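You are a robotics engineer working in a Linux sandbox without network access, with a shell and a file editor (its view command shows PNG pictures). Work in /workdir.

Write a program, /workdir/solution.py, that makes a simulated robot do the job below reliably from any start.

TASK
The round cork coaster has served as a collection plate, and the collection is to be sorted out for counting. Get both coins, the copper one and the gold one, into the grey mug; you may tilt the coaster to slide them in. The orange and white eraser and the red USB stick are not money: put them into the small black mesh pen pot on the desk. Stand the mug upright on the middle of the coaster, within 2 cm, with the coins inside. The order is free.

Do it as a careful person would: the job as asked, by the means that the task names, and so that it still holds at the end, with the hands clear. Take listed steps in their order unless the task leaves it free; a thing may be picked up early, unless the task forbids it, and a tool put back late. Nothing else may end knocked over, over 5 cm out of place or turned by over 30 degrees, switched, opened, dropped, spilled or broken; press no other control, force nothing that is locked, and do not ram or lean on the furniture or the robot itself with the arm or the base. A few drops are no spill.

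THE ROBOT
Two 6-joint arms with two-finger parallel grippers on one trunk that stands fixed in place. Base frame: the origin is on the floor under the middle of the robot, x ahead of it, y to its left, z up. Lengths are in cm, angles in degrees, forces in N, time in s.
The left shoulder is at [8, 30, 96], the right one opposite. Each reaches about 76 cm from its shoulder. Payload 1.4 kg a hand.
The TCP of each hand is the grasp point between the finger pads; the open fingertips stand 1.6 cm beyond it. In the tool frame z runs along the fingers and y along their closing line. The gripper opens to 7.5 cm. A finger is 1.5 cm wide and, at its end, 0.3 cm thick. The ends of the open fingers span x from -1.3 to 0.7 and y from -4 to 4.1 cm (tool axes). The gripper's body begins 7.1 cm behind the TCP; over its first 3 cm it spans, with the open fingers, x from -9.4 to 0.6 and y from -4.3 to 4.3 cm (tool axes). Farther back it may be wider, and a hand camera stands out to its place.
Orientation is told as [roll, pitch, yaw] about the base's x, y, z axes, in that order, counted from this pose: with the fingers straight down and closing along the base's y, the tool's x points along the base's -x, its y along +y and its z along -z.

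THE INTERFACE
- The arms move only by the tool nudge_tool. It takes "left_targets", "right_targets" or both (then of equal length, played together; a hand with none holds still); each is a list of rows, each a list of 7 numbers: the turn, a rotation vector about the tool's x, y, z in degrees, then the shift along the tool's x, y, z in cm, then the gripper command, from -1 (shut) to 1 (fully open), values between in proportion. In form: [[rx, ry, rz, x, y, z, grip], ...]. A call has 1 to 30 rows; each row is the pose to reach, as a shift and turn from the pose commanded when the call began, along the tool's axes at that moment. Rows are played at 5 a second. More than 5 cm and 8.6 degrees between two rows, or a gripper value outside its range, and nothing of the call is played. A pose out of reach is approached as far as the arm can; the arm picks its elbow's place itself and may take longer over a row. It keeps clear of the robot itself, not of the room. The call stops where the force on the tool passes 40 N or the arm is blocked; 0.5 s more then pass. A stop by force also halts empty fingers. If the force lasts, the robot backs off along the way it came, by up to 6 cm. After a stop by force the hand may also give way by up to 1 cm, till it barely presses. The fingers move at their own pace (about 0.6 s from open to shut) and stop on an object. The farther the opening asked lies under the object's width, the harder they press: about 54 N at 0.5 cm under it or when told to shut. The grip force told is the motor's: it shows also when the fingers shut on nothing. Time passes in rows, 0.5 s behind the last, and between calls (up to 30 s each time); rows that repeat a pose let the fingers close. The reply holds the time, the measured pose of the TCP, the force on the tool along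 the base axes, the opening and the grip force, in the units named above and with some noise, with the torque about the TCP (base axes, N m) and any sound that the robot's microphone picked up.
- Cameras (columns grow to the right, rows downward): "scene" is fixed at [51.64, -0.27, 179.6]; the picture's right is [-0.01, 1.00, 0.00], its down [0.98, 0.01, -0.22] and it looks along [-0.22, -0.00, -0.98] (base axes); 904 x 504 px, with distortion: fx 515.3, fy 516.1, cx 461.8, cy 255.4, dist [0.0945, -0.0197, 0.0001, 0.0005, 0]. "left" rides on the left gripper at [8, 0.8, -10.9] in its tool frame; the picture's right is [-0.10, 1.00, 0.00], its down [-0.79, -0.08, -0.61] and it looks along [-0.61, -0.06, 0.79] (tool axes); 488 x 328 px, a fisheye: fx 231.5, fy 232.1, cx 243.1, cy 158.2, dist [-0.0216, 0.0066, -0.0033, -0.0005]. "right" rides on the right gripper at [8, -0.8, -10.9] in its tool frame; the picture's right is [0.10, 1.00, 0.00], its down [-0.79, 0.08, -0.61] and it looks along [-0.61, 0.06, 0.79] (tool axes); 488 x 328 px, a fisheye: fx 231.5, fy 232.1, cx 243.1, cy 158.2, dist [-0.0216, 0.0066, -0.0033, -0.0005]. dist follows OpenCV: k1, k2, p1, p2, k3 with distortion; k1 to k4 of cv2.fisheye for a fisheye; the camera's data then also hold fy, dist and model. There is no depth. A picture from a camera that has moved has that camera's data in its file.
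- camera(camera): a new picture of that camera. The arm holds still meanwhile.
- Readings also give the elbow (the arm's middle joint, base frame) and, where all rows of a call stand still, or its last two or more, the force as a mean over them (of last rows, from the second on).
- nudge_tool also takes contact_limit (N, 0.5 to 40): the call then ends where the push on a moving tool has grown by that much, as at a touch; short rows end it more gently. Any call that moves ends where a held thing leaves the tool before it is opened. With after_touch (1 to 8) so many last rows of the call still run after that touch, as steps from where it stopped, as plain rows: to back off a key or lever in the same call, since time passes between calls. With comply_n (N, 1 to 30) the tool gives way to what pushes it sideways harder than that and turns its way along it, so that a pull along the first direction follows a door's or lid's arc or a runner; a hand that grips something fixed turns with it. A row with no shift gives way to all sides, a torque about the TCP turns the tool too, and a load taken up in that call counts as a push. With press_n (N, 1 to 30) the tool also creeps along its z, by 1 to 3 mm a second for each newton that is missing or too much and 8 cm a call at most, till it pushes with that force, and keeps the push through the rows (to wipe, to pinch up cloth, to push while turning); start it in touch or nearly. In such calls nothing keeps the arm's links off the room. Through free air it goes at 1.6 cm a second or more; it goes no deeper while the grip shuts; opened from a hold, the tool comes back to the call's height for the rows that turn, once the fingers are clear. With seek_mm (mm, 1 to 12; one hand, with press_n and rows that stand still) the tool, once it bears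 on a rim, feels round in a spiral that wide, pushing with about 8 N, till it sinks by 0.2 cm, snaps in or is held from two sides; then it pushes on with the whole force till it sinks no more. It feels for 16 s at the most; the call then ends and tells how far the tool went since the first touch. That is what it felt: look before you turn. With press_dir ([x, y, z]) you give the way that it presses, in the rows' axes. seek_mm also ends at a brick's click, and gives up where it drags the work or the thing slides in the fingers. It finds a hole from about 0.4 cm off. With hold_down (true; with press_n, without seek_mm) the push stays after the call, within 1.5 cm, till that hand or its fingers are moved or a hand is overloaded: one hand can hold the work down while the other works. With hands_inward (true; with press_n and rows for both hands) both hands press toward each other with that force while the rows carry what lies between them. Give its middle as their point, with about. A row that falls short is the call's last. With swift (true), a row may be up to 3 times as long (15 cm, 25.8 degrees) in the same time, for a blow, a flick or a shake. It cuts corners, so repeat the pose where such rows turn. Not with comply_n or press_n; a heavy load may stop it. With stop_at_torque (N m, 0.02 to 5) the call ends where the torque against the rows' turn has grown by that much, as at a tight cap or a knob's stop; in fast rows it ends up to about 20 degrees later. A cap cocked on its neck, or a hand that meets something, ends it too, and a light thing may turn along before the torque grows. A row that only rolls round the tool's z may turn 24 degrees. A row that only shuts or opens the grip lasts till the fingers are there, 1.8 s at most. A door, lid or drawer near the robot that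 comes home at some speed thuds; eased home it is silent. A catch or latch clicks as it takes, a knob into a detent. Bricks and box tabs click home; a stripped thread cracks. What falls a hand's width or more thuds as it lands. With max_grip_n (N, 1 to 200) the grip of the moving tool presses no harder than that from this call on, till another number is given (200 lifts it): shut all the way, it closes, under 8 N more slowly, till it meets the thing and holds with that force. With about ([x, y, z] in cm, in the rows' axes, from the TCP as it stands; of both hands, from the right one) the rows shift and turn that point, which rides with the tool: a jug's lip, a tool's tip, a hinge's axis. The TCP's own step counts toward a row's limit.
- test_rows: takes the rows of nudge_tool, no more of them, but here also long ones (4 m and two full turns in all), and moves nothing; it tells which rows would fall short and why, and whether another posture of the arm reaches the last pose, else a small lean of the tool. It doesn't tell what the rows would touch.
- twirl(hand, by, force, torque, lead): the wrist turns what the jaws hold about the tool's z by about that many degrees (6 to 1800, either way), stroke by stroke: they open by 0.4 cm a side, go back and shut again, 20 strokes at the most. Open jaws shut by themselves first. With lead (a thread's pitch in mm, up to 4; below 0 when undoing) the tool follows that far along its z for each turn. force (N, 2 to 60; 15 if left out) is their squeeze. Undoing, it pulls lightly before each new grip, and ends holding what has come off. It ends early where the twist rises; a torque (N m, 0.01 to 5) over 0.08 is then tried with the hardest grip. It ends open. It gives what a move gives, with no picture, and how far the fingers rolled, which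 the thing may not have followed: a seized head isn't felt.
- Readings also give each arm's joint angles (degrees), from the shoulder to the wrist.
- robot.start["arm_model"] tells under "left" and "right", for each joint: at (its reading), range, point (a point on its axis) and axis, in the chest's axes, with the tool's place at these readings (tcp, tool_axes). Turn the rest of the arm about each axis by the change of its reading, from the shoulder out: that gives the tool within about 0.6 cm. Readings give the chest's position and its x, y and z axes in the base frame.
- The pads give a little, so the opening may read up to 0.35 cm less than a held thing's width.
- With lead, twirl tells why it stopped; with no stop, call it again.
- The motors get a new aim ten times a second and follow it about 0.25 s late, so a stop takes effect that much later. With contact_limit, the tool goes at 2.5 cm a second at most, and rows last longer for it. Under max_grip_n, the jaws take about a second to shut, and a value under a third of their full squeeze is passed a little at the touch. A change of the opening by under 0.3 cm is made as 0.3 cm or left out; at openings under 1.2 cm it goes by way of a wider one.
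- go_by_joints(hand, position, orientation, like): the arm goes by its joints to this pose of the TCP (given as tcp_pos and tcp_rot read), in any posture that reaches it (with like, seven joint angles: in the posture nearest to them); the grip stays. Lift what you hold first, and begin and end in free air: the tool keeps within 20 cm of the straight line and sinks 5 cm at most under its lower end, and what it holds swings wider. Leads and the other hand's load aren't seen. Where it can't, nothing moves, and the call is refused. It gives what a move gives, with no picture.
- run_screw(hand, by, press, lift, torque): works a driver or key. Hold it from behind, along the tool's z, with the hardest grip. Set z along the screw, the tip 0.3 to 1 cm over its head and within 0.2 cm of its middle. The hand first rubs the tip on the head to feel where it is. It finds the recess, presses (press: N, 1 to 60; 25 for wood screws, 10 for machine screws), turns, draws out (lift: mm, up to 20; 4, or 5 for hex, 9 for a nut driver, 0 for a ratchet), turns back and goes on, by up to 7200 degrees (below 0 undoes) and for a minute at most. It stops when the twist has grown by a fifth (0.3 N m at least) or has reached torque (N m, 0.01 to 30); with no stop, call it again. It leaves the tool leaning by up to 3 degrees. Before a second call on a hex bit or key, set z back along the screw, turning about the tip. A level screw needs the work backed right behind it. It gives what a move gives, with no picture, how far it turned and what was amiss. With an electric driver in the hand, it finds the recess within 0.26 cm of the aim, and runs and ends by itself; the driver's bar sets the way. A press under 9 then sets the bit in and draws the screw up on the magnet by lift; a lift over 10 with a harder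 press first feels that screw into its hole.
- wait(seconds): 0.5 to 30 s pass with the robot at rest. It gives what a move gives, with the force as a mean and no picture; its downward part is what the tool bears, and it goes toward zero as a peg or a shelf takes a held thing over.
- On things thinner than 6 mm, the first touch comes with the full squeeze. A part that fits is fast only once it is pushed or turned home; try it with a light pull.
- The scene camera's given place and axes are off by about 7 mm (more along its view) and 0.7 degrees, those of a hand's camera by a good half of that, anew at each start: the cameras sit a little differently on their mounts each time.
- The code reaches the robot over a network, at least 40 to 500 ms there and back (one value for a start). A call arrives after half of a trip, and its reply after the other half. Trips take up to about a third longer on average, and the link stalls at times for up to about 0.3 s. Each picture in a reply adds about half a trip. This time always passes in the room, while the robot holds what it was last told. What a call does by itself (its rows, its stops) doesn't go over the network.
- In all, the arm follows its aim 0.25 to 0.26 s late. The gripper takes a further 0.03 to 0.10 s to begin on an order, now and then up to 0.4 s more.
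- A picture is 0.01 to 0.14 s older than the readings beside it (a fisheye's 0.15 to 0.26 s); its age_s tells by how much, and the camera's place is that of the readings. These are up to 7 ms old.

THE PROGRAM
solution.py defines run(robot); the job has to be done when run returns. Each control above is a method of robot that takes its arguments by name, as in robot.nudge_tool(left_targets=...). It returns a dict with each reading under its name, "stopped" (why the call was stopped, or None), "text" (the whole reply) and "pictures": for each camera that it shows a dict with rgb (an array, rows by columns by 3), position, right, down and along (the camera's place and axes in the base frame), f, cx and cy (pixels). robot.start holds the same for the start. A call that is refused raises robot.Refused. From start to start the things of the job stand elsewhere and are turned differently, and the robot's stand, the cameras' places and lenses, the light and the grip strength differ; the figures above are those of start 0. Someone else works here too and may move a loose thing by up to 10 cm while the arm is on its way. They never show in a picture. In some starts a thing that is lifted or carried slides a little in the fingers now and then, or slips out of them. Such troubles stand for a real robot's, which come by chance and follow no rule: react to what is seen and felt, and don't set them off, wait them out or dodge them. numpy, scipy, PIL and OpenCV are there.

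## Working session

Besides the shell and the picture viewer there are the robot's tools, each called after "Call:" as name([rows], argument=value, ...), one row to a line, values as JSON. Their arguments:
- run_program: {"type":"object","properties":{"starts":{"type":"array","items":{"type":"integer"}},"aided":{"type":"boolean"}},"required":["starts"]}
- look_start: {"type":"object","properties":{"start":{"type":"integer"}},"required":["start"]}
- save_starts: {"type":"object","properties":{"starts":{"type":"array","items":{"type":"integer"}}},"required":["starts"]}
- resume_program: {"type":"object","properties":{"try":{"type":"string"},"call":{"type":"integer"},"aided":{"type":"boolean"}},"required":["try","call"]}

Start 0 reads:
clock: 0.0
left_tcp_pos: [39.72, 29.8, 88.57]
left_tcp_rot: [-0.1, -0.1, -0.6]
left_wrist_force: [-0.9, 0.4, 0.9]
left_ft_torque: [0.01, 0.01, -0.02]
left_opening: 7.5
left_gripper_force: 0.0
left_joint angles: [0.3, 26.7, 0.0, 93.1, 60.1, 89.9, -0.3]
left_elbow: [19.9, 29.89, 119.58]
right_tcp_pos: [39.81, -30.22, 88.46]
right_tcp_rot: [-0.3, -0.3, 0.1]
right_wrist_force: [-0.2, -1.5, -0.2]
right_ft_torque: [0.0, -0.01, 0.0]
right_opening: 7.5
right_gripper_force: 0.0
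right_joint angles: [-0.2, 26.8, 0.0, 93.2, 59.7, 90.3, -0.3]
right_elbow: [19.9, -30.1, 119.57]
chest position: [-0.01, 0.01, 96.01]
chest axes: [[1.0, 0.0, 0.0], [0.0, 1.0, 0.0], [0.0, 0.0, 1.0]]
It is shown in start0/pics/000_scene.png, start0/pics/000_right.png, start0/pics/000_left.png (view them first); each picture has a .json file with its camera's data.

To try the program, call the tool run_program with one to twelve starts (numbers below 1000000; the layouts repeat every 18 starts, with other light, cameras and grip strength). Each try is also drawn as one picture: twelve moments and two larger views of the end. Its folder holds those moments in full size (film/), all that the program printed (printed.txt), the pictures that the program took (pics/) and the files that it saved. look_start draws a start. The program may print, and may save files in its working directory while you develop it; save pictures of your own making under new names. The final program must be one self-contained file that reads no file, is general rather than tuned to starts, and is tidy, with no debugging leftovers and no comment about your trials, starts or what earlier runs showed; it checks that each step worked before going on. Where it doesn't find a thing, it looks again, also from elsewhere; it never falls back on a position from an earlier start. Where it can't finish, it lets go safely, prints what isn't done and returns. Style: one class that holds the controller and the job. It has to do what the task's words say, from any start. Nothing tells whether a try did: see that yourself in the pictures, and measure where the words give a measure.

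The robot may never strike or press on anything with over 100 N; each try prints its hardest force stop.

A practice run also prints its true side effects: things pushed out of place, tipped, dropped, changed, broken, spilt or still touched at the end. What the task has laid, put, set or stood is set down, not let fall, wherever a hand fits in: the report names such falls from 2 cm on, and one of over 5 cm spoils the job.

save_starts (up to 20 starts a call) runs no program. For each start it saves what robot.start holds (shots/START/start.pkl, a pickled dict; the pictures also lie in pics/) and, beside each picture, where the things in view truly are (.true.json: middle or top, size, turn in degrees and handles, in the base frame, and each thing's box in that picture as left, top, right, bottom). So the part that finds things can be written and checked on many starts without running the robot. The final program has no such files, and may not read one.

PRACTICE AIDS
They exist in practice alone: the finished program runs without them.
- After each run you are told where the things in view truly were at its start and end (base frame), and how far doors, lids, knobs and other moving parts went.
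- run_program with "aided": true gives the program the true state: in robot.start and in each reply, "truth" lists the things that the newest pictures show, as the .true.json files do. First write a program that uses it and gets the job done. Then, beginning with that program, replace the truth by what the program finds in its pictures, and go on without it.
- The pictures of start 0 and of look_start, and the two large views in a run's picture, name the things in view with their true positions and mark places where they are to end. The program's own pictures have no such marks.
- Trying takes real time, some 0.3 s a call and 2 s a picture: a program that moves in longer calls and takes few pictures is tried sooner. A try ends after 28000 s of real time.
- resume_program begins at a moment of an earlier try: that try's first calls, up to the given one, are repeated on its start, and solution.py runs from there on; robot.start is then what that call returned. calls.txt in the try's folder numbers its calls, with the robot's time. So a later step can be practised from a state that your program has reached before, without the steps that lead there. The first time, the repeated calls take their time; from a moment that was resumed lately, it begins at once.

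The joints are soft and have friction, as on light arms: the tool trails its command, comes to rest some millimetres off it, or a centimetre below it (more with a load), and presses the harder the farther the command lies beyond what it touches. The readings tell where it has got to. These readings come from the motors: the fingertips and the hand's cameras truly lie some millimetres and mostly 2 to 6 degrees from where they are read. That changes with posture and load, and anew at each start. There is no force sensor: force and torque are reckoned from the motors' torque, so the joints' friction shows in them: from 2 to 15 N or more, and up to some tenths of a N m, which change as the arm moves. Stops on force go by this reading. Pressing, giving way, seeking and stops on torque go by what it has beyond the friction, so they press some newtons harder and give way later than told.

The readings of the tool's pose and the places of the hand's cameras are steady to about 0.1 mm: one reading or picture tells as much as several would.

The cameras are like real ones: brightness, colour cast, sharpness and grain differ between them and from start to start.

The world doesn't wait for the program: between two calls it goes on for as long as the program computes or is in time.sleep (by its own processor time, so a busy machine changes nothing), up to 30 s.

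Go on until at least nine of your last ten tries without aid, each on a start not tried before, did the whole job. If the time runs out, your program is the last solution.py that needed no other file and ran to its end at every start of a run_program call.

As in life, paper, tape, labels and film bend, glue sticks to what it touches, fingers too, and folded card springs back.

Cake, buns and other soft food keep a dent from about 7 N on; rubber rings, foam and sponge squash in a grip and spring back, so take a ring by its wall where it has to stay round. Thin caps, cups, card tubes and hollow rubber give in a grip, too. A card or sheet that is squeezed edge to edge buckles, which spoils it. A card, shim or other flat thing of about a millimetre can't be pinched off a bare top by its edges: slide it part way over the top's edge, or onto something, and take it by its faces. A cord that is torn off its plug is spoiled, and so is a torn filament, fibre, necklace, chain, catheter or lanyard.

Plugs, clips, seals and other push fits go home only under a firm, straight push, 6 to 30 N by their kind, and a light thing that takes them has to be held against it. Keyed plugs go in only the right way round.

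```bash
cd /workdir; ls -laR . | head -50; cat start0/pics/*.json; nproc; free -g; python3 -c "import cv2, scipy, numpy; print(cv2.__version__, scipy.__version__, numpy.__version__)"; pip list 2>/dev/null
```

```text
.:
total 16
drwxr-xr-x  4 agent agent 4096 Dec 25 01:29 .
drwxr-xr-x 22 root  root  4096 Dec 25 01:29 ..
drwxr-xr-x  2 agent agent 4096 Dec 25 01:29 pics
drwxr-xr-x  3 agent agent 4096 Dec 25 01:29 start0

./pics:
total 8
drwxr-xr-x 2 agent agent 4096 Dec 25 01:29 .
drwxr-xr-x 4 agent agent 4096 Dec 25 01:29 ..

./start0:
total 12
drwxr-xr-x 3 agent agent 4096 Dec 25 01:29 .
drwxr-xr-x 4 agent agent 4096 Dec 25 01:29 ..
drwxr-xr-x 2 agent agent 4096 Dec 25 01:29 pics

./start0/pics:
total 1224
drwxr-xr-x 2 agent agent   4096 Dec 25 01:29 .
drwxr-xr-x 3 agent agent   4096 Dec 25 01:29 ..
-rw-r--r-- 1 agent agent    274 Jan  1  1970 000_left.json
-rw-r--r-- 1 agent agent 253119 Jan  1  1970 000_left.png
-rw-r--r-- 1 agent agent    273 Jan  1  1970 000_right.json
-rw-r--r-- 1 agent agent 212656 Jan  1  1970 000_right.png
-rw-r--r-- 1 agent agent    270 Jan  1  1970 000_scene.json
-rw-r--r-- 1 agent agent 764795 Jan  1  1970 000_scene.png
{"position": [31.75, 30.66, 99.52], "right": [0.1063, 0.9944, -0.0021], "down": [0.7852, -0.0826, 0.6138], "along": [0.6101, -0.067, -0.7895], "f": 231.5, "cx": 243.1, "cy": 158.2, "fy": 232.1, "dist": [-0.0216, 0.0066, -0.0033, -0.0005], "model": "fisheye", "age_s": 0.223}{"position": [31.71, -30.99, 99.38], "right": [-0.0998, 0.995, -0.0066], "down": [0.7839, 0.0828, 0.6154], "along": [0.6128, 0.0562, -0.7882], "f": 231.5, "cx": 243.1, "cy": 158.2, "fy": 232.1, "dist": [-0.0216, 0.0066, -0.0033, -0.0005], "model": "fisheye", "age_s": 0.22}{"position": [51.64, -0.27, 179.6], "right": [-0.0099, 1.0, 0.0], "down": [0.9751, 0.0097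, -0.2218], "along": [-0.2218, -0.0022, -0.9751], "f": 515.3, "cx": 461.8, "cy": 255.4, "fy": 516.1, "dist": [0.0945, -0.0197, 0.0001, 0.0005, 0], "model": "radial", "age_s": 0.075}2
               total        used        free      shared  buff/cache   available
Mem:               3           0           3           0           0           3
Swap:              0           0           0
4.12.0 1.16.1 2.3.5
```

View /workdir/start0/pics/000_scene.png

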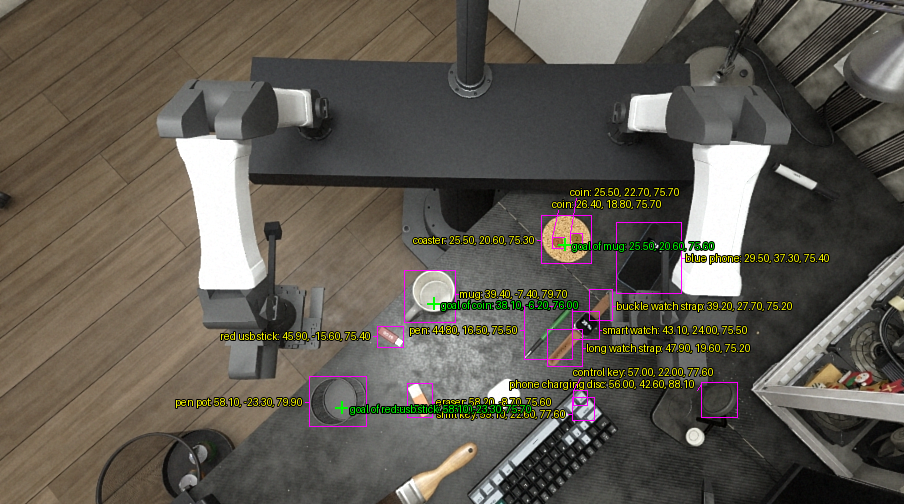

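View /workdir/start0/pics/000_right.png

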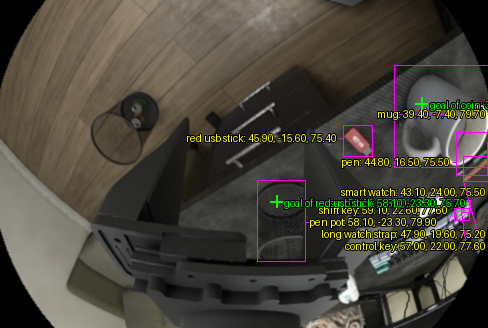

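View /workdir/start0/pics/000_left.png

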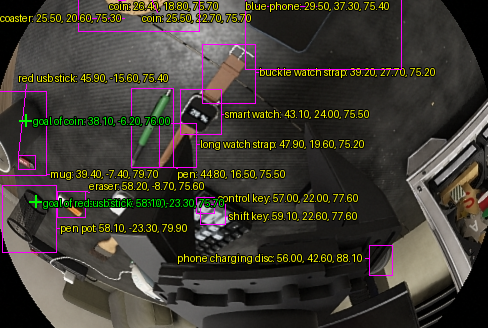

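Call:
save_starts(starts=[0,1,2,3,4,5,6,7,8,9,10,11,12,13,14,15,16,17])

```text
shots/0: start.pkl, pics/000_scene.true.json, pics/000_right.true.json, pics/000_left.true.json
shots/1: start.pkl, pics/000_scene.true.json, pics/000_right.true.json, pics/000_left.true.json
shots/2: start.pkl, pics/000_scene.true.json, pics/000_right.true.json, pics/000_left.true.json
shots/3: start.pkl, pics/000_scene.true.json, pics/000_right.true.json, pics/000_left.true.json
shots/4: start.pkl, pics/000_scene.true.json, pics/000_right.true.json, pics/000_left.true.json
shots/5: start.pkl, pics/000_scene.true.json, pics/000_right.true.json, pics/000_left.true.json
shots/6: start.pkl, pics/000_scene.true.json, pics/000_right.true.json, pics/000_left.true.json
shots/7: start.pkl, pics/000_scene.true.json, pics/000_right.true.json, pics/000_left.true.json
shots/8: start.pkl, pics/000_scene.true.json, pics/000_right.true.json, pics/000_left.true.json
shots/9: start.pkl, pics/000_scene.true.json, pics/000_right.true.json, pics/000_left.true.json
shots/10: start.pkl, pics/000_scene.true.json, pics/000_right.true.json, pics/000_left.true.json
shots/11: start.pkl, pics/000_scene.true.json, pics/000_right.true.json, pics/000_left.true.json
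shots/12: start.pkl, pics/000_scene.true.json, pics/000_right.true.json, pics/000_left.true.json
shots/13: start.pkl, pics/000_scene.true.json, pics/000_right.true.json, pics/000_left.true.json
shots/14: start.pkl, pics/000_scene.true.json, pics/000_right.true.json, pics/000_left.true.json
shots/15: start.pkl, pics/000_scene.true.json, pics/000_right.true.json, pics/000_left.true.json
shots/16: start.pkl, pics/000_scene.true.json, pics/000_right.true.json, pics/000_left.true.json
shots/17: start.pkl, pics/000_scene.true.json, pics/000_right.true.json, pics/000_left.true.json
```

```bash
cd /workdir; ls -R shots/0; cat shots/0/pics/000_scene.true.json; echo; python3 -c "
import pickle
d=pickle.load(open('shots/0/start.pkl','rb'))
for k,v in d.items():
    if k=='pictures':
        for c,p in v.items():
            print(c,{a:(b if a!='rgb' else b.shape) for a,b in p.items()})
    else: print(k,v)
"
```

```text
shots/0:
pics
start.pkl

shots/0/pics:
000_left.json
000_left.png
000_left.true.json
000_right.json
000_right.png
000_right.true.json
000_scene.json
000_scene.png
000_scene.true.json
{"time_s": 0.0, "things": [{"name": "coin", "centre": [26.4, 18.8, 75.7], "size": [2.4, 2.4, 0.2], "yaw": 102.0, "tilt": 0, "foot_top_z": [75.6, 75.8], "box": [552, 237, 564, 248]}, {"name": "mug", "centre": [39.4, -7.4, 79.7], "size": [11.6, 7.8, 9.5], "yaw": -45.0, "tilt": 0, "foot_top_z": [75.0, 84.5], "handles": [[43.2, -11.2, 80.5]], "box": [404, 270, 455, 322]}, {"name": "coin", "centre": [25.5, 22.7, 75.7], "size": [2.4, 2.4, 0.2], "yaw": 102.0, "tilt": 0, "foot_top_z": [75.6, 75.8], "box": [570, 233, 582, 245]}, {"name": "eraser", "centre": [58.2, -8.7, 75.6], "size": [6.2, 2.2, 1.2], "yaw": -150.0, "tilt": 0, "foot_top_z": [75.0, 76.2], "box": [407, 383, 432, 417]}, {"name":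 "pen pot", "centre": [58.1, -23.3, 79.9], "size": [8.0, 8.0, 9.8], "yaw": -119.0, "tilt": 0, "foot_top_z": [75.0, 84.8], "box": [309, 376, 366, 426]}, {"name": "red usb stick", "centre": [45.9, -15.6, 75.4], "size": [0.8, 1.8, 4.2], "yaw": 143.0, "tilt": 90, "foot_top_z": [75.0, 75.8], "box": [377, 326, 403, 347]}, {"name": "coaster", "top": [25.5, 20.6, 75.6], "size": [8.0, 8.0], "yaw": 102.0}, {"name": "buckle watch strap", "centre": [39.2, 27.7, 75.2], "moves": "turns", "axis": [-0.68, -0.73, 0.0], "pivot": [41.4, 25.6, 75.2], "now": 0.9, "shut_open": [-20.0, 75.0], "box": [589, 289, 612, 320]}, {"name": "smart watch", "centre": [43.1, 24.0, 75.5], "size": [3.7, 4.3, 1.0], "yaw": 47.0, "tilt": 0, "foot_top_z": [75.0, 76.0], "box": [572, 311, 599, 339]}, {"name": "blue phone", "centre": [29.5, 37.3, 75.4], "size": [7.1, 14.7, 0.8], "yaw": 56.0, "tilt": 0, "foot_top_z": [75.0, 75.8], "box": [616, 222, 681, 293]}, {"name": "long watch strap", "centre": [47.9, 19.6, 75.2], "moves": "turns", "axis": [0.68, 0.73, 0.0], "pivot": [44.9, 22.4, 75.2], "now": 0.8, "shut_open": [-20.0, 75.0], "box": [547, 329, 582, 366]}, {"name": "pen", "centre": [44.8, 16.5, 75.5], "size": [14.2, 1.2, 1.0], "yaw": -43.0, "tilt": 0, "foot_top_z": [75.0, 76.0], "box": [524, 306, 572, 359]}, {"name": "phone charging disc", "centre": [56.0, 42.6, 88.1], "handles": [[53.5, 44.2, 88.1]], "moves": "turns", "axis": [-0.83, 0.56, 0.0], "pivot": [56.6, 43.5, 87.8], "now": -0.0, "shut_open": [0.0, 73.0], "box": [701, 382, 737, 417]}, {"name": "coaster", "centre": [25.5, 20.6, 75.3], "size": [10.0, 10.0, 0.6], "yaw": 102.0, "tilt": 0, "foot_top_z": [75.0, 75.6], "box": [541, 215, 591, 263]}, {"name": "control key", "centre": [57.0, 22.0, 77.6], "handles": [[57.0, 22.0, 78.1]], "moves": "slides", "axis": [0.0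, 0.0, -1.0], "now": -0.0, "shut_open": [0.0, 0.4], "box": [573, 390, 587, 405]}, {"name": "shift key", "centre": [59.1, 22.6, 77.6], "handles": [[59.0, 22.6, 78.2]], "moves": "slides", "axis": [0.0, 0.0, -1.0], "now": -0.0, "shut_open": [0.0, 0.4], "box": [572, 397, 594, 420]}]}
stopped None
text clock: 0.0
left_tcp_pos: [39.72, 29.8, 88.57]
left_tcp_rot: [-0.1, -0.1, -0.6]
left_wrist_force: [-0.9, 0.4, 0.9]
left_ft_torque: [0.01, 0.01, -0.02]
left_opening: 7.5
left_gripper_force: 0.0
left_joint angles: [0.3, 26.7, 0.0, 93.1, 60.1, 89.9, -0.3]
left_elbow: [19.9, 29.89, 119.58]
right_tcp_pos: [39.81, -30.22, 88.46]
right_tcp_rot: [-0.3, -0.3, 0.1]
right_wrist_force: [-0.2, -1.5, -0.2]
right_ft_torque: [0.0, -0.01, 0.0]
right_opening: 7.5
right_gripper_force: 0.0
right_joint angles: [-0.2, 26.8, 0.0, 93.2, 59.7, 90.3, -0.3]
right_elbow: [19.9, -30.1, 119.57]
chest position: [-0.01, 0.01, 96.01]
chest axes: [[1.0, 0.0, 0.0], [0.0, 1.0, 0.0], [0.0, 0.0, 1.0]]
clock 0.0
left_tcp_pos [39.72, 29.8, 88.57]
left_tcp_rot [-0.1, -0.1, -0.6]
left_wrist_force [-0.9, 0.4, 0.9]
left_ft_torque [0.01, 0.01, -0.02]
left_opening 7.5
left_gripper_force 0.0
left_joint angles [0.3, 26.7, 0.0, 93.1, 60.1, 89.9, -0.3]
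left_elbow [19.9, 29.89, 119.58]
right_tcp_pos [39.81, -30.22, 88.46]
right_tcp_rot [-0.3, -0.3, 0.1]
right_wrist_force [-0.2, -1.5, -0.2]
right_ft_torque [0.0, -0.01, 0.0]
right_opening 7.5
right_gripper_force 0.0
right_joint angles [-0.2, 26.8, 0.0, 93.2, 59.7, 90.3, -0.3]
right_elbow [19.9, -30.1, 119.57]
chest position [-0.01, 0.01, 96.01]
chest axes [[1.0, 0.0, 0.0], [0.0, 1.0, 0.0], [0.0, 0.0, 1.0]]
scene {'position': array([ 51.64,  -0.27, 179.6 ]), 'right': array([-0.0099,  1.    ,  0.    ]), 'down': array([ 0.9751,  0.0097, -0.2218]), 'along': array([-0.2218, -0.0022, -0.9751]), 'f': 515.3, 'cx': 461.8, 'cy': 255.4, 'fy': 516.1, 'dist': array([ 0.0945, -0.0197,  0.0001,  0.0005,  0.    ]), 'model': 'radial', 'age_s': 0.075, 'rgb': (504, 904, 3)}
right {'position': array([ 31.71, -30.99,  99.38]), 'right': array([-0.0998,  0.995 , -0.0066]), 'down': array([0.7839, 0.0828, 0.6154]), 'along': array([ 0.6128,  0.0562, -0.7882]), 'f': 231.5, 'cx': 243.1, 'cy': 158.2, 'fy': 232.1, 'dist': array([-0.0216,  0.0066, -0.0033, -0.0005]), 'model': 'fisheye', 'age_s': 0.22, 'rgb': (328, 488, 3)}
left {'position': array([31.75, 30.66, 99.52]), 'right': array([ 0.1063,  0.9944, -0.0021]), 'down': array([ 0.7852, -0.0826,  0.6138]), 'along': array([ 0.6101, -0.067 , -0.7895]), 'f': 231.5, 'cx': 243.1, 'cy': 158.2, 'fy': 232.1, 'dist': array([-0.0216,  0.0066, -0.0033, -0.0005]), 'model': 'fisheye', 'age_s': 0.223, 'rgb': (328, 488, 3)}
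arm_model {'left': {'at': [0.32, 26.67, 0.0, 93.15, 60.08, 89.92, -0.27], 'range': [[-148.0, 173.0], [-88.0, 118.0], [0.0, 0.0], [2.0, 175.0], [-88.0, 88.0], [2.0, 178.0], [-118.0, 118.0]], 'point': [[6.0, 30.0, -4.09], [8.0, 29.99, 0.0], [8.0, 29.99, 0.0], [19.85, 29.92, 23.59], [44.09, 29.78, 16.61], [48.05, 29.76, 9.22], [44.11, 29.78, 5.68]], 'axis': [[0.0, 0.0, -1.0], [0.0057, 1.0, 0.0], [0.0, 0.0, 0.0], [0.0057, 1.0, 0.0], [0.0057, 1.0, 0.0], [1.0, -0.0057, 0.0016], [-0.0016, 0.0014, 1.0]], 'slides': [False, False, False, False, False, False, False], 'tcp': [39.73, 29.81, -7.43], 'tool_axes': [[-0.9999, 0.0103, -0.0016], [0.0103, 0.9999, -0.0014], [0.0016, -0.0014, -1.0]]}, 'right': {'at': [-0.23, 26.75, 0.0, 93.25, 59.74, 90.3, -0.29], 'range': [[-148.0, 173.0], [-88.0, 118.0], [0.0, 0.0], [2.0, 175.0], [-88.0, 88.0], [2.0, 178.0], [-118.0, 118.0]], 'point': [[6.0, -30.0, -4.09], [8.0, -30.01, 0.0], [8.0, -30.01, 0.0], [19.88, -30.05, 23.57], [44.1, -30.15, 16.52], [48.09, -30.17, 9.14], [44.15, -30.17, 5.59]], 'axis': [[0.0, 0.0, 1.0], [0.0039, 1.0, 0.0], [0.0, 0.0, 0.0], [0.0039, 1.0, 0.0], [0.0039, 1.0, 0.0], [-1.0, 0.0039, -0.0047], [0.0047, -0.0053, -1.0]], 'slides': [False, False, False, False, False, False, False], 'tcp': [39.81, -30.24, -7.53], 'tool_axes': [[-1.0, -0.0011, -0.0047], [-0.001, 1.0, -0.0053], [0.0047, -0.0053, -1.0]]}}
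```

```bash
cd /workdir; mkdir -p dev; cat > dev/summ.py <<'E'
import json,pickle,sys
for s in range(18):
    t=json.load(open(f'shots/{s}/pics/000_scene.true.json'))
    d=pickle.load(open(f'shots/{s}/start.pkl','rb'))
    p=d['pictures']['scene']
    print('== start',s,'cam',p['position'],p['along'],p['f'],p['rgb'].shape,'L',d['left_tcp_pos'],'R',d['right_tcp_pos'],'chest',d['chest position'])
    for th in t['things']:
        if 'centre' in th and 'size' in th:
            print('   ',th['name'],th['centre'],th['size'],th['yaw'],th['tilt'],th.get('foot_top_z'),th.get('handles',''))
E
python3 dev/summ.py
python3 -c "
from PIL import Image
for k in range(3):
    W=Image.new('RGB',(904*2,504*3))
    for i in range(6):
        W.paste(Image.open(f'shots/{k*6+i}/pics/000_scene.png'),((i%2)*904,(i//2)*504))
    W.save(f'dev/m{k}.png')
"
```

```text
== start 0 cam [ 51.64  -0.27 179.6 ] [-0.2218 -0.0022 -0.9751] 515.3 (504, 904, 3) L [39.72, 29.8, 88.57] R [39.81, -30.22, 88.46] chest [-0.01, 0.01, 96.01]
    coin [26.4, 18.8, 75.7] [2.4, 2.4, 0.2] 102.0 0 [75.6, 75.8] 
    mug [39.4, -7.4, 79.7] [11.6, 7.8, 9.5] -45.0 0 [75.0, 84.5] [[43.2, -11.2, 80.5]]
    coin [25.5, 22.7, 75.7] [2.4, 2.4, 0.2] 102.0 0 [75.6, 75.8] 
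    eraser [58.2, -8.7, 75.6] [6.2, 2.2, 1.2] -150.0 0 [75.0, 76.2] 
    pen pot [58.1, -23.3, 79.9] [8.0, 8.0, 9.8] -119.0 0 [75.0, 84.8] 
    red usb stick [45.9, -15.6, 75.4] [0.8, 1.8, 4.2] 143.0 90 [75.0, 75.8] 
    smart watch [43.1, 24.0, 75.5] [3.7, 4.3, 1.0] 47.0 0 [75.0, 76.0] 
    blue phone [29.5, 37.3, 75.4] [7.1, 14.7, 0.8] 56.0 0 [75.0, 75.8] 
    pen [44.8, 16.5, 75.5] [14.2, 1.2, 1.0] -43.0 0 [75.0, 76.0] 
    coaster [25.5, 20.6, 75.3] [10.0, 10.0, 0.6] 102.0 0 [75.0, 75.6] 
== start 1 cam [ 34.5   19.67 179.6 ] [-0.0515 -0.2289 -0.9721] 670.1 (504, 904, 3) L [39.74, 30.16, 88.54] R [39.69, -30.05, 88.44] chest [0.02, 0.0, 96.0]
    coin [25.3, 18.2, 75.7] [2.4, 2.4, 0.2] 50.0 0 [75.6, 75.8] 
    mug [43.9, 0.5, 79.7] [11.6, 7.8, 9.5] -45.0 0 [75.0, 84.5] [[47.7, -3.3, 80.5]]
    coin [27.8, 21.3, 75.7] [2.4, 2.4, 0.2] 50.0 0 [75.6, 75.8] 
    eraser [58.2, 2.1, 75.6] [6.2, 2.2, 1.2] -128.0 0 [75.0, 76.2] 
    pen pot [60.2, -22.7, 79.9] [8.0, 8.0, 9.8] -22.0 0 [75.0, 84.8] 
    red usb stick [49.4, -12.0, 75.4] [0.8, 1.8, 4.2] 143.0 90 [75.0, 75.8] 
    smart watch [46.7, 27.6, 75.5] [3.7, 4.3, 1.0] 47.0 0 [75.0, 76.0] 
    blue phone [33.0, 40.8, 75.4] [7.1, 14.7, 0.8] 56.0 0 [75.0, 75.8] 
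    pen [48.3, 20.0, 75.5] [14.2, 1.2, 1.0] -43.0 0 [75.0, 76.0] 
    coaster [26.2, 20.1, 75.3] [10.0, 10.0, 0.6] 50.0 0 [75.0, 75.6] 
== start 2 cam [ 27.3    0.73 174.5 ] [ 0.1622 -0.0076 -0.9867] 670.1 (504, 904, 3) L [39.56, 30.08, 88.52] R [39.76, -29.96, 88.43] chest [0.0, 0.01, 95.99]
    coin [46.4, 21.2, 75.7] [2.4, 2.4, 0.2] 32.0 0 [75.6, 75.8] 
    mug [45.7, 1.8, 79.7] [11.6, 7.8, 9.5] -90.0 0 [75.0, 84.5] [[45.7, -3.6, 80.5]]
    coin [49.8, 23.3, 75.7] [2.4, 2.4, 0.2] 32.0 0 [75.6, 75.8] 
    eraser [58.6, -4.2, 75.6] [6.2, 2.2, 1.2] 167.0 0 [75.0, 76.2] 
    pen pot [50.1, -20.5, 79.9] [8.0, 8.0, 9.8] 143.0 0 [75.0, 84.8] 
    red usb stick [46.5, -8.5, 75.4] [0.8, 1.8, 4.2] 98.0 90 [75.0, 75.8] 
    coaster [47.8, 22.7, 75.3] [10.0, 10.0, 0.6] 32.0 0 [75.0, 75.6] 
    pen [68.3, 15.0, 75.5] [14.2, 1.2, 1.0] -88.0 0 [75.0, 76.0] 
    paint brush [71.7, -21.5, 75.8] [22.0, 5.1, 1.7] -99.0 0 [75.0, 76.7] [[72.7, -15.1, 75.8]]
    mouse dock plug [63.4, -55.0, 80.5] [3.6, 4.0, 3.6] -90.0 0 [78.7, 82.3] 
    smart watch [72.5, 21.5, 75.5] [3.7, 4.3, 1.0] 2.0 0 [75.0, 76.0] 
    blue phone [72.2, 40.5, 75.4] [7.1, 14.7, 0.8] 11.0 0 [75.0, 75.8] 
== start 3 cam [ 33.37 -11.15 182.19] [-0.014   0.1321 -0.9911] 606.1 (504, 904, 3) L [39.68, 29.96, 88.56] R [39.37, -30.27, 88.43] chest [0.01, 0.01, 95.99]
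    coin [25.4, 3.6, 75.7] [2.4, 2.4, 0.2] -144.0 0 [75.6, 75.8] 
    mug [41.2, -4.3, 79.7] [11.6, 7.8, 9.5] -45.0 0 [75.0, 84.5] [[45.0, -8.1, 80.5]]
    coin [22.1, 1.2, 75.7] [2.4, 2.4, 0.2] -144.0 0 [75.6, 75.8] 
    eraser [50.6, -7.1, 75.6] [6.2, 2.2, 1.2] -142.0 0 [75.0, 76.2] 
    pen pot [61.9, -24.1, 79.9] [8.0, 8.0, 9.8] 95.0 0 [75.0, 84.8] 
    red usb stick [45.9, -22.6, 75.4] [0.8, 1.8, 4.2] 143.0 90 [75.0, 75.8] 
    blue phone [29.5, 30.2, 75.4] [7.1, 14.7, 0.8] 56.0 0 [75.0, 75.8] 
    smart watch [43.1, 17.0, 75.5] [3.7, 4.3, 1.0] 47.0 0 [75.0, 76.0] 
    charging stand [58.9, 34.6, 81.7] [11.3, 9.4, 13.4] -34.0 0 [75.0, 88.4] 
    pen [44.8, 9.4, 75.5] [14.2, 1.2, 1.0] -43.0 0 [75.0, 76.0] 
== start 4 cam [ 16.98  -1.34 172.3 ] [ 0.2111  0.0091 -0.9774] 501.1 (504, 904, 3) L [39.83, 30.33, 88.52] R [39.87, -30.31, 88.47] chest [-0.0, -0.01, 96.01]
    coin [29.8, 14.5, 75.7] [2.4, 2.4, 0.2] 7.0 0 [75.6, 75.8] 
    mug [44.8, 3.6, 79.7] [11.6, 7.8, 9.5] -45.0 0 [75.0, 84.5] [[48.5, -0.2, 80.5]]
    coin [33.7, 15.0, 75.7] [2.4, 2.4, 0.2] 7.0 0 [75.6, 75.8] 
    eraser [60.2, -0.8, 75.6] [6.2, 2.2, 1.2] -25.0 0 [75.0, 76.2] 
    pen pot [56.5, -11.7, 79.9] [8.0, 8.0, 9.8] -111.0 0 [75.0, 84.8] 
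    red usb stick [45.9, -8.5, 75.4] [0.8, 1.8, 4.2] 143.0 90 [75.0, 75.8] 
    smart watch [43.1, 31.1, 75.5] [3.7, 4.3, 1.0] 47.0 0 [75.0, 76.0] 
    pen [44.8, 23.5, 75.5] [14.2, 1.2, 1.0] -43.0 0 [75.0, 76.0] 
    coaster [31.7, 15.3, 75.3] [10.0, 10.0, 0.6] 7.0 0 [75.0, 75.6] 
    blue phone [29.5, 44.3, 75.4] [7.1, 14.7, 0.8] 56.0 0 [75.0, 75.8] 
== start 5 cam [ 35.63  23.88 175.32] [-0.0576 -0.3255 -0.9438] 670.1 (504, 904, 3) L [39.38, 30.34, 89.1] R [39.79, -30.25, 88.47] chest [-0.0, -0.01, 96.0]
    coin [28.9, 11.7, 75.7] [2.4, 2.4, 0.2] -148.0 0 [75.6, 75.8] 
    mug [39.1, -5.7, 79.7] [11.6, 7.8, 9.5] -45.0 0 [75.0, 84.5] [[42.9, -9.5, 80.5]]
    coin [25.5, 9.5, 75.7] [2.4, 2.4, 0.2] -148.0 0 [75.6, 75.8] 
    eraser [54.0, -1.1, 75.6] [6.2, 2.2, 1.2] 173.0 0 [75.0, 76.2] 
    pen pot [60.8, -20.1, 79.9] [8.0, 8.0, 9.8] -69.0 0 [75.0, 84.8] 
    red usb stick [45.9, -15.6, 75.4] [0.8, 1.8, 4.2] 143.0 90 [75.0, 75.8] 
    smart watch [43.1, 24.0, 75.5] [3.7, 4.3, 1.0] 47.0 0 [75.0, 76.0] 
    blue phone [29.5, 37.3, 75.4] [7.1, 14.7, 0.8] 56.0 0 [75.0, 75.8] 
    pen [44.8, 16.5, 75.5] [14.2, 1.2, 1.0] -43.0 0 [75.0, 76.0] 
== start 6 cam [ 30.59  -5.84 181.33] [-0.0035  0.1012 -0.9949] 670.1 (504, 904, 3) L [39.82, 30.32, 88.55] R [39.73, -30.09, 88.45] chest [0.01, -0.01, 96.01]
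    coin [23.1, 23.1, 75.7] [2.4, 2.4, 0.2] -22.0 0 [75.6, 75.8] 
    mug [39.0, -2.5, 79.7] [11.6, 7.8, 9.5] -45.0 0 [75.0, 84.5] [[42.7, -6.3, 80.5]]
    coin [26.8, 21.6, 75.7] [2.4, 2.4, 0.2] -22.0 0 [75.6, 75.8] 
    eraser [56.6, -7.7, 75.6] [6.2, 2.2, 1.2] 60.0 0 [75.0, 76.2] 
    pen pot [59.8, -20.0, 79.9] [8.0, 8.0, 9.8] -61.0 0 [75.0, 84.8] 
    red usb stick [45.9, -15.6, 75.4] [0.8, 1.8, 4.2] 143.0 90 [75.0, 75.8] 
    smart watch [43.1, 24.0, 75.5] [3.7, 4.3, 1.0] 47.0 0 [75.0, 76.0] 
    blue phone [29.5, 37.3, 75.4] [7.1, 14.7, 0.8] 56.0 0 [75.0, 75.8] 
    pen [44.8, 16.5, 75.5] [14.2, 1.2, 1.0] -43.0 0 [75.0, 76.0] 
    coaster [25.2, 22.8, 75.3] [10.0, 10.0, 0.6] -22.0 0 [75.0, 75.6] 
== start 7 cam [ 35.35  -6.2  182.47] [ 0.0351  0.0382 -0.9987] 670.1 (504, 904, 3) L [39.75, 30.24, 88.54] R [39.71, -30.3, 88.46] chest [-0.02, 0.01, 96.0]
    coin [25.1, -3.5, 75.7] [2.4, 2.4, 0.2] 21.0 0 [75.6, 75.8] 
    mug [38.7, 3.0, 79.7] [11.6, 7.8, 9.5] -45.0 0 [75.0, 84.5] [[42.5, -0.8, 80.5]]
    coin [28.8, -2.1, 75.7] [2.4, 2.4, 0.2] 21.0 0 [75.6, 75.8] 
    eraser [58.2, -12.2, 75.6] [6.2, 2.2, 1.2] -2.0 0 [75.0, 76.2] 
    pen pot [59.3, -28.9, 79.9] [8.0, 8.0, 9.8] -12.0 0 [75.0, 84.8] 
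    red usb stick [45.9, -22.6, 75.4] [0.8, 1.8, 4.2] 143.0 90 [75.0, 75.8] 
    blue phone [29.5, 30.2, 75.4] [7.1, 14.7, 0.8] 56.0 0 [75.0, 75.8] 
    smart watch [43.1, 17.0, 75.5] [3.7, 4.3, 1.0] 47.0 0 [75.0, 76.0] 
    charging stand [58.9, 34.6, 81.7] [11.3, 9.4, 13.4] -34.0 0 [75.0, 88.4] 
    pen [44.8, 9.4, 75.5] [14.2, 1.2, 1.0] -43.0 0 [75.0, 76.0] 
== start 8 cam [ 58.17  23.68 172.62] [-0.2095 -0.3477 -0.9139] 670.1 (504, 904, 3) L [39.78, 30.28, 88.6] R [39.77, -30.3, 88.47] chest [0.0, -0.0, 96.01]
    coin [33.9, 0.1, 75.7] [2.4, 2.4, 0.2] 8.0 0 [75.6, 75.8] 
    mug [46.5, -8.5, 79.7] [11.6, 7.8, 9.5] -45.0 0 [75.0, 84.5] [[50.2, -12.3, 80.5]]
    coin [37.8, 0.6, 75.7] [2.4, 2.4, 0.2] 8.0 0 [75.6, 75.8] 
    eraser [60.7, -7.1, 75.6] [6.2, 2.2, 1.2] 46.0 0 [75.0, 76.2] 
    pen pot [61.9, -30.1, 79.9] [8.0, 8.0, 9.8] -97.0 0 [75.0, 84.8] 
    red usb stick [49.4, -19.1, 75.4] [0.8, 1.8, 4.2] 143.0 90 [75.0, 75.8] 
    blue phone [33.0, 33.7, 75.4] [7.1, 14.7, 0.8] 56.0 0 [75.0, 75.8] 
    smart watch [46.7, 20.5, 75.5] [3.7, 4.3, 1.0] 47.0 0 [75.0, 76.0] 
    pen [48.3, 12.9, 75.5] [14.2, 1.2, 1.0] -43.0 0 [75.0, 76.0] 
    charging stand [62.4, 38.2, 81.7] [11.3, 9.4, 13.4] -34.0 0 [75.0, 88.4] 
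== start 9 cam [ 30.34 -18.54 193.43] [-0.1091 -0.0783 -0.9909] 670.1 (504, 904, 3) L [30.57, 29.93, 88.54] R [39.84, -30.21, 88.48] chest [0.01, 0.02, 96.01]
    coin [22.0, -7.5, 75.7] [2.4, 2.4, 0.2] -1.0 0 [75.6, 75.8] 
    mug [35.4, -28.2, 79.7] [11.6, 7.8, 9.5] -90.0 0 [75.0, 84.5] [[35.4, -33.6, 80.5]]
    coin [26.0, -7.5, 75.7] [2.4, 2.4, 0.2] -1.0 0 [75.6, 75.8] 
    eraser [38.1, -58.9, 75.6] [6.2, 2.2, 1.2] -88.0 0 [75.0, 76.2] 
    pen pot [30.9, -50.2, 79.9] [8.0, 8.0, 9.8] -92.0 0 [75.0, 84.8] 
    red usb stick [21.5, -48.5, 75.4] [0.8, 1.8, 4.2] 98.0 90 [75.0, 75.8] 
    desk lamp [39.6, 39.2, 95.5] [15.3, 33.6, 41.0] 85.0 0 [75.0, 116.0] 
    pen [43.3, -25.0, 75.5] [14.2, 1.2, 1.0] -88.0 0 [75.0, 76.0] 
    earbud case [45.5, -40.0, 75.8] [5.8, 4.4, 1.6] -98.0 0 [75.0, 76.6] 
    smart watch [47.5, -18.5, 75.5] [3.7, 4.3, 1.0] 2.0 0 [75.0, 76.0] 
== start 10 cam [ 2.9290e+01 -1.6000e-01  1.7724e+02] [ 0.0399  0.0284 -0.9988] 670.1 (504, 904, 3) L [39.63, 30.03, 88.59] R [39.44, -29.96, 88.42] chest [0.01, 0.0, 95.99]
    coin [26.6, 14.0, 75.7] [2.4, 2.4, 0.2] 6.0 0 [75.6, 75.8] 
    mug [43.3, -1.4, 79.7] [11.6, 7.8, 9.5] -45.0 0 [75.0, 84.5] [[47.1, -5.2, 80.5]]
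    coin [30.6, 14.4, 75.7] [2.4, 2.4, 0.2] 6.0 0 [75.6, 75.8] 
    eraser [60.3, -3.6, 75.6] [6.2, 2.2, 1.2] 135.0 0 [75.0, 76.2] 
    pen pot [53.2, -21.8, 79.9] [8.0, 8.0, 9.8] 125.0 0 [75.0, 84.8] 
    red usb stick [45.9, -15.6, 75.4] [0.8, 1.8, 4.2] 143.0 90 [75.0, 75.8] 
    smart watch [43.1, 24.0, 75.5] [3.7, 4.3, 1.0] 47.0 0 [75.0, 76.0] 
    blue phone [29.5, 37.3, 75.4] [7.1, 14.7, 0.8] 56.0 0 [75.0, 75.8] 
    pen [44.8, 16.5, 75.5] [14.2, 1.2, 1.0] -43.0 0 [75.0, 76.0] 
    coaster [28.6, 14.7, 75.3] [10.0, 10.0, 0.6] 6.0 0 [75.0, 75.6] 
== start 11 cam [ 10.54  -1.15 175.5 ] [ 0.2147  0.0222 -0.9764] 567.8 (504, 904, 3) L [39.77, 30.25, 88.58] R [39.68, -29.95, 88.45] chest [0.0, -0.01, 95.98]
    coin [25.2, 25.8, 75.7] [2.4, 2.4, 0.2] -124.0 0 [75.6, 75.8] 
    mug [37.8, 7.1, 79.7] [11.6, 7.8, 9.5] -45.0 0 [75.0, 84.5] [[41.5, 3.3, 80.5]]
    coin [23.0, 22.4, 75.7] [2.4, 2.4, 0.2] -124.0 0 [75.6, 75.8] 
    eraser [52.7, 2.5, 75.6] [6.2, 2.2, 1.2] 159.0 0 [75.0, 76.2] 
    pen pot [56.7, -11.3, 79.9] [8.0, 8.0, 9.8] 162.0 0 [75.0, 84.8] 
    red usb stick [42.4, -12.0, 75.4] [0.8, 1.8, 4.2] 143.0 90 [75.0, 75.8] 
    smart watch [39.6, 27.6, 75.5] [3.7, 4.3, 1.0] 47.0 0 [75.0, 76.0] 
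    pen [41.2, 20.0, 75.5] [14.2, 1.2, 1.0] -43.0 0 [75.0, 76.0] 
== start 12 cam [ 39.89 -12.79 173.14] [-0.0572  0.1551 -0.9862] 658.4 (504, 904, 3) L [39.74, 29.94, 88.56] R [39.83, -29.99, 88.49] chest [-0.01, -0.01, 96.01]
    coin [35.2, 5.6, 75.7] [2.4, 2.4, 0.2] 141.0 0 [75.6, 75.8] 
    mug [47.6, 0.4, 79.7] [11.6, 7.8, 9.5] -45.0 0 [75.0, 84.5] [[51.4, -3.4, 80.5]]
    coin [32.1, 8.2, 75.7] [2.4, 2.4, 0.2] 141.0 0 [75.6, 75.8] 
    eraser [51.8, -10.2, 75.6] [6.2, 2.2, 1.2] 94.0 0 [75.0, 76.2] 
    pen pot [61.4, -14.4, 79.9] [8.0, 8.0, 9.8] -51.0 0 [75.0, 84.8] 
    red usb stick [42.4, -12.0, 75.4] [0.8, 1.8, 4.2] 143.0 90 [75.0, 75.8] 
    smart watch [39.6, 27.6, 75.5] [3.7, 4.3, 1.0] 47.0 0 [75.0, 76.0] 
    pen [41.2, 20.0, 75.5] [14.2, 1.2, 1.0] -43.0 0 [75.0, 76.0] 
== start 13 cam [ 27.37   9.3  177.08] [ 0.0298 -0.1174 -0.9926] 595.2 (504, 904, 3) L [39.69, 30.27, 88.51] R [39.9, -30.27, 88.48] chest [0.01, -0.01, 96.0]
    coin [27.7, 11.9, 75.7] [2.4, 2.4, 0.2] -172.0 0 [75.6, 75.8] 
    mug [36.9, -5.5, 79.7] [11.6, 7.8, 9.5] -45.0 0 [75.0, 84.5] [[40.7, -9.3, 80.5]]
    coin [23.8, 11.3, 75.7] [2.4, 2.4, 0.2] -172.0 0 [75.6, 75.8] 
    eraser [51.9, 0.6, 75.6] [6.2, 2.2, 1.2] 110.0 0 [75.0, 76.2] 
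    pen pot [61.4, -12.7, 79.9] [8.0, 8.0, 9.8] -133.0 0 [75.0, 84.8] 
    red usb stick [45.9, -15.6, 75.4] [0.8, 1.8, 4.2] 143.0 90 [75.0, 75.8] 
    smart watch [43.1, 24.0, 75.5] [3.7, 4.3, 1.0] 47.0 0 [75.0, 76.0] 
    blue phone [29.5, 37.3, 75.4] [7.1, 14.7, 0.8] 56.0 0 [75.0, 75.8] 
    pen [44.8, 16.5, 75.5] [14.2, 1.2, 1.0] -43.0 0 [75.0, 76.0] 
== start 14 cam [ 26.21  -1.98 184.64] [ 0.0305 -0.0268 -0.9992] 585.0 (504, 904, 3) L [39.81, 29.97, 88.5] R [39.73, -29.92, 88.43] chest [0.02, 0.0, 95.99]
    coin [23.5, 12.1, 75.7] [2.4, 2.4, 0.2] -155.0 0 [75.6, 75.8] 
    mug [40.4, -3.5, 79.7] [11.6, 7.8, 9.5] -45.0 0 [75.0, 84.5] [[44.2, -7.3, 80.5]]
    coin [19.8, 10.4, 75.7] [2.4, 2.4, 0.2] -155.0 0 [75.6, 75.8] 
    eraser [54.8, 1.9, 75.6] [6.2, 2.2, 1.2] -55.0 0 [75.0, 76.2] 
    pen pot [63.2, -25.6, 79.9] [8.0, 8.0, 9.8] 110.0 0 [75.0, 84.8] 
    red usb stick [49.4, -19.1, 75.4] [0.8, 1.8, 4.2] 143.0 90 [75.0, 75.8] 
    blue phone [33.0, 33.7, 75.4] [7.1, 14.7, 0.8] 56.0 0 [75.0, 75.8] 
    smart watch [46.7, 20.5, 75.5] [3.7, 4.3, 1.0] 47.0 0 [75.0, 76.0] 
    pen [48.3, 12.9, 75.5] [14.2, 1.2, 1.0] -43.0 0 [75.0, 76.0] 
    charging stand [62.4, 38.2, 81.7] [11.3, 9.4, 13.4] -34.0 0 [75.0, 88.4] 
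== start 15 cam [ 20.19   9.96 176.01] [ 0.1495 -0.0709 -0.9862] 532.5 (504, 904, 3) L [39.93, 30.29, 88.56] R [39.83, -30.3, 88.45] chest [0.01, -0.0, 95.99]
    coin [26.1, -2.0, 75.7] [2.4, 2.4, 0.2] -50.0 0 [75.6, 75.8] 
    mug [39.9, 0.5, 79.7] [11.6, 7.8, 9.5] -45.0 0 [75.0, 84.5] [[43.7, -3.3, 80.5]]
    coin [28.7, -5.0, 75.7] [2.4, 2.4, 0.2] -50.0 0 [75.6, 75.8] 
    eraser [52.0, -6.4, 75.6] [6.2, 2.2, 1.2] -89.0 0 [75.0, 76.2] 
    pen pot [53.2, -24.5, 79.9] [8.0, 8.0, 9.8] 95.0 0 [75.0, 84.8] 
    red usb stick [42.4, -19.1, 75.4] [0.8, 1.8, 4.2] 143.0 90 [75.0, 75.8] 
    smart watch [39.6, 20.5, 75.5] [3.7, 4.3, 1.0] 47.0 0 [75.0, 76.0] 
    blue phone [26.0, 33.7, 75.4] [7.1, 14.7, 0.8] 56.0 0 [75.0, 75.8] 
    charging stand [55.3, 38.2, 81.7] [11.3, 9.4, 13.4] -34.0 0 [75.0, 88.4] 
    pen [41.2, 12.9, 75.5] [14.2, 1.2, 1.0] -43.0 0 [75.0, 76.0] 
== start 16 cam [ 38.32  21.23 175.22] [-0.1131 -0.2972 -0.9481] 670.1 (504, 904, 3) L [39.79, 30.08, 88.48] R [39.74, -30.25, 88.45] chest [0.01, 0.0, 96.0]
    coin [26.9, 8.5, 75.7] [2.4, 2.4, 0.2] 106.0 0 [75.6, 75.8] 
    mug [39.1, -3.6, 79.7] [11.6, 7.8, 9.5] -45.0 0 [75.0, 84.5] [[42.9, -7.4, 80.5]]
    coin [25.7, 12.3, 75.7] [2.4, 2.4, 0.2] 106.0 0 [75.6, 75.8] 
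    eraser [54.3, -7.2, 75.6] [6.2, 2.2, 1.2] -52.0 0 [75.0, 76.2] 
    pen pot [57.3, -18.8, 79.9] [8.0, 8.0, 9.8] -88.0 0 [75.0, 84.8] 
    red usb stick [42.4, -19.1, 75.4] [0.8, 1.8, 4.2] 143.0 90 [75.0, 75.8] 
    smart watch [39.6, 20.5, 75.5] [3.7, 4.3, 1.0] 47.0 0 [75.0, 76.0] 
    blue phone [26.0, 33.7, 75.4] [7.1, 14.7, 0.8] 56.0 0 [75.0, 75.8] 
    pen [41.2, 12.9, 75.5] [14.2, 1.2, 1.0] -43.0 0 [75.0, 76.0] 
    charging stand [55.3, 38.2, 81.7] [11.3, 9.4, 13.4] -34.0 0 [75.0, 88.4] 
== start 17 cam [ 27.37 -13.81 178.14] [ 0.0969  0.1603 -0.9823] 670.1 (504, 904, 3) L [39.54, 30.04, 88.82] R [39.82, -29.97, 88.47] chest [0.01, 0.0, 95.99]
    coin [33.3, 18.9, 75.7] [2.4, 2.4, 0.2] -148.0 0 [75.6, 75.8] 
    mug [40.2, -3.4, 79.7] [11.6, 7.8, 9.5] -45.0 0 [75.0, 84.5] [[43.9, -7.2, 80.5]]
    coin [29.9, 16.8, 75.7] [2.4, 2.4, 0.2] -148.0 0 [75.6, 75.8] 
    eraser [61.2, -6.7, 75.6] [6.2, 2.2, 1.2] -45.0 0 [75.0, 76.2] 
    pen pot [62.9, -21.8, 79.9] [8.0, 8.0, 9.8] 176.0 0 [75.0, 84.8] 
    red usb stick [49.4, -19.1, 75.4] [0.8, 1.8, 4.2] 143.0 90 [75.0, 75.8] 
    blue phone [33.0, 33.7, 75.4] [7.1, 14.7, 0.8] 56.0 0 [75.0, 75.8] 
    smart watch [46.7, 20.5, 75.5] [3.7, 4.3, 1.0] 47.0 0 [75.0, 76.0] 
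    coaster [31.8, 17.4, 75.3] [10.0, 10.0, 0.6] -148.0 0 [75.0, 75.6] 
    pen [48.3, 12.9, 75.5] [14.2, 1.2, 1.0] -43.0 0 [75.0, 76.0] 
    charging stand [62.4, 38.2, 81.7] [11.3, 9.4, 13.4] -34.0 0 [75.0, 88.4] 
```

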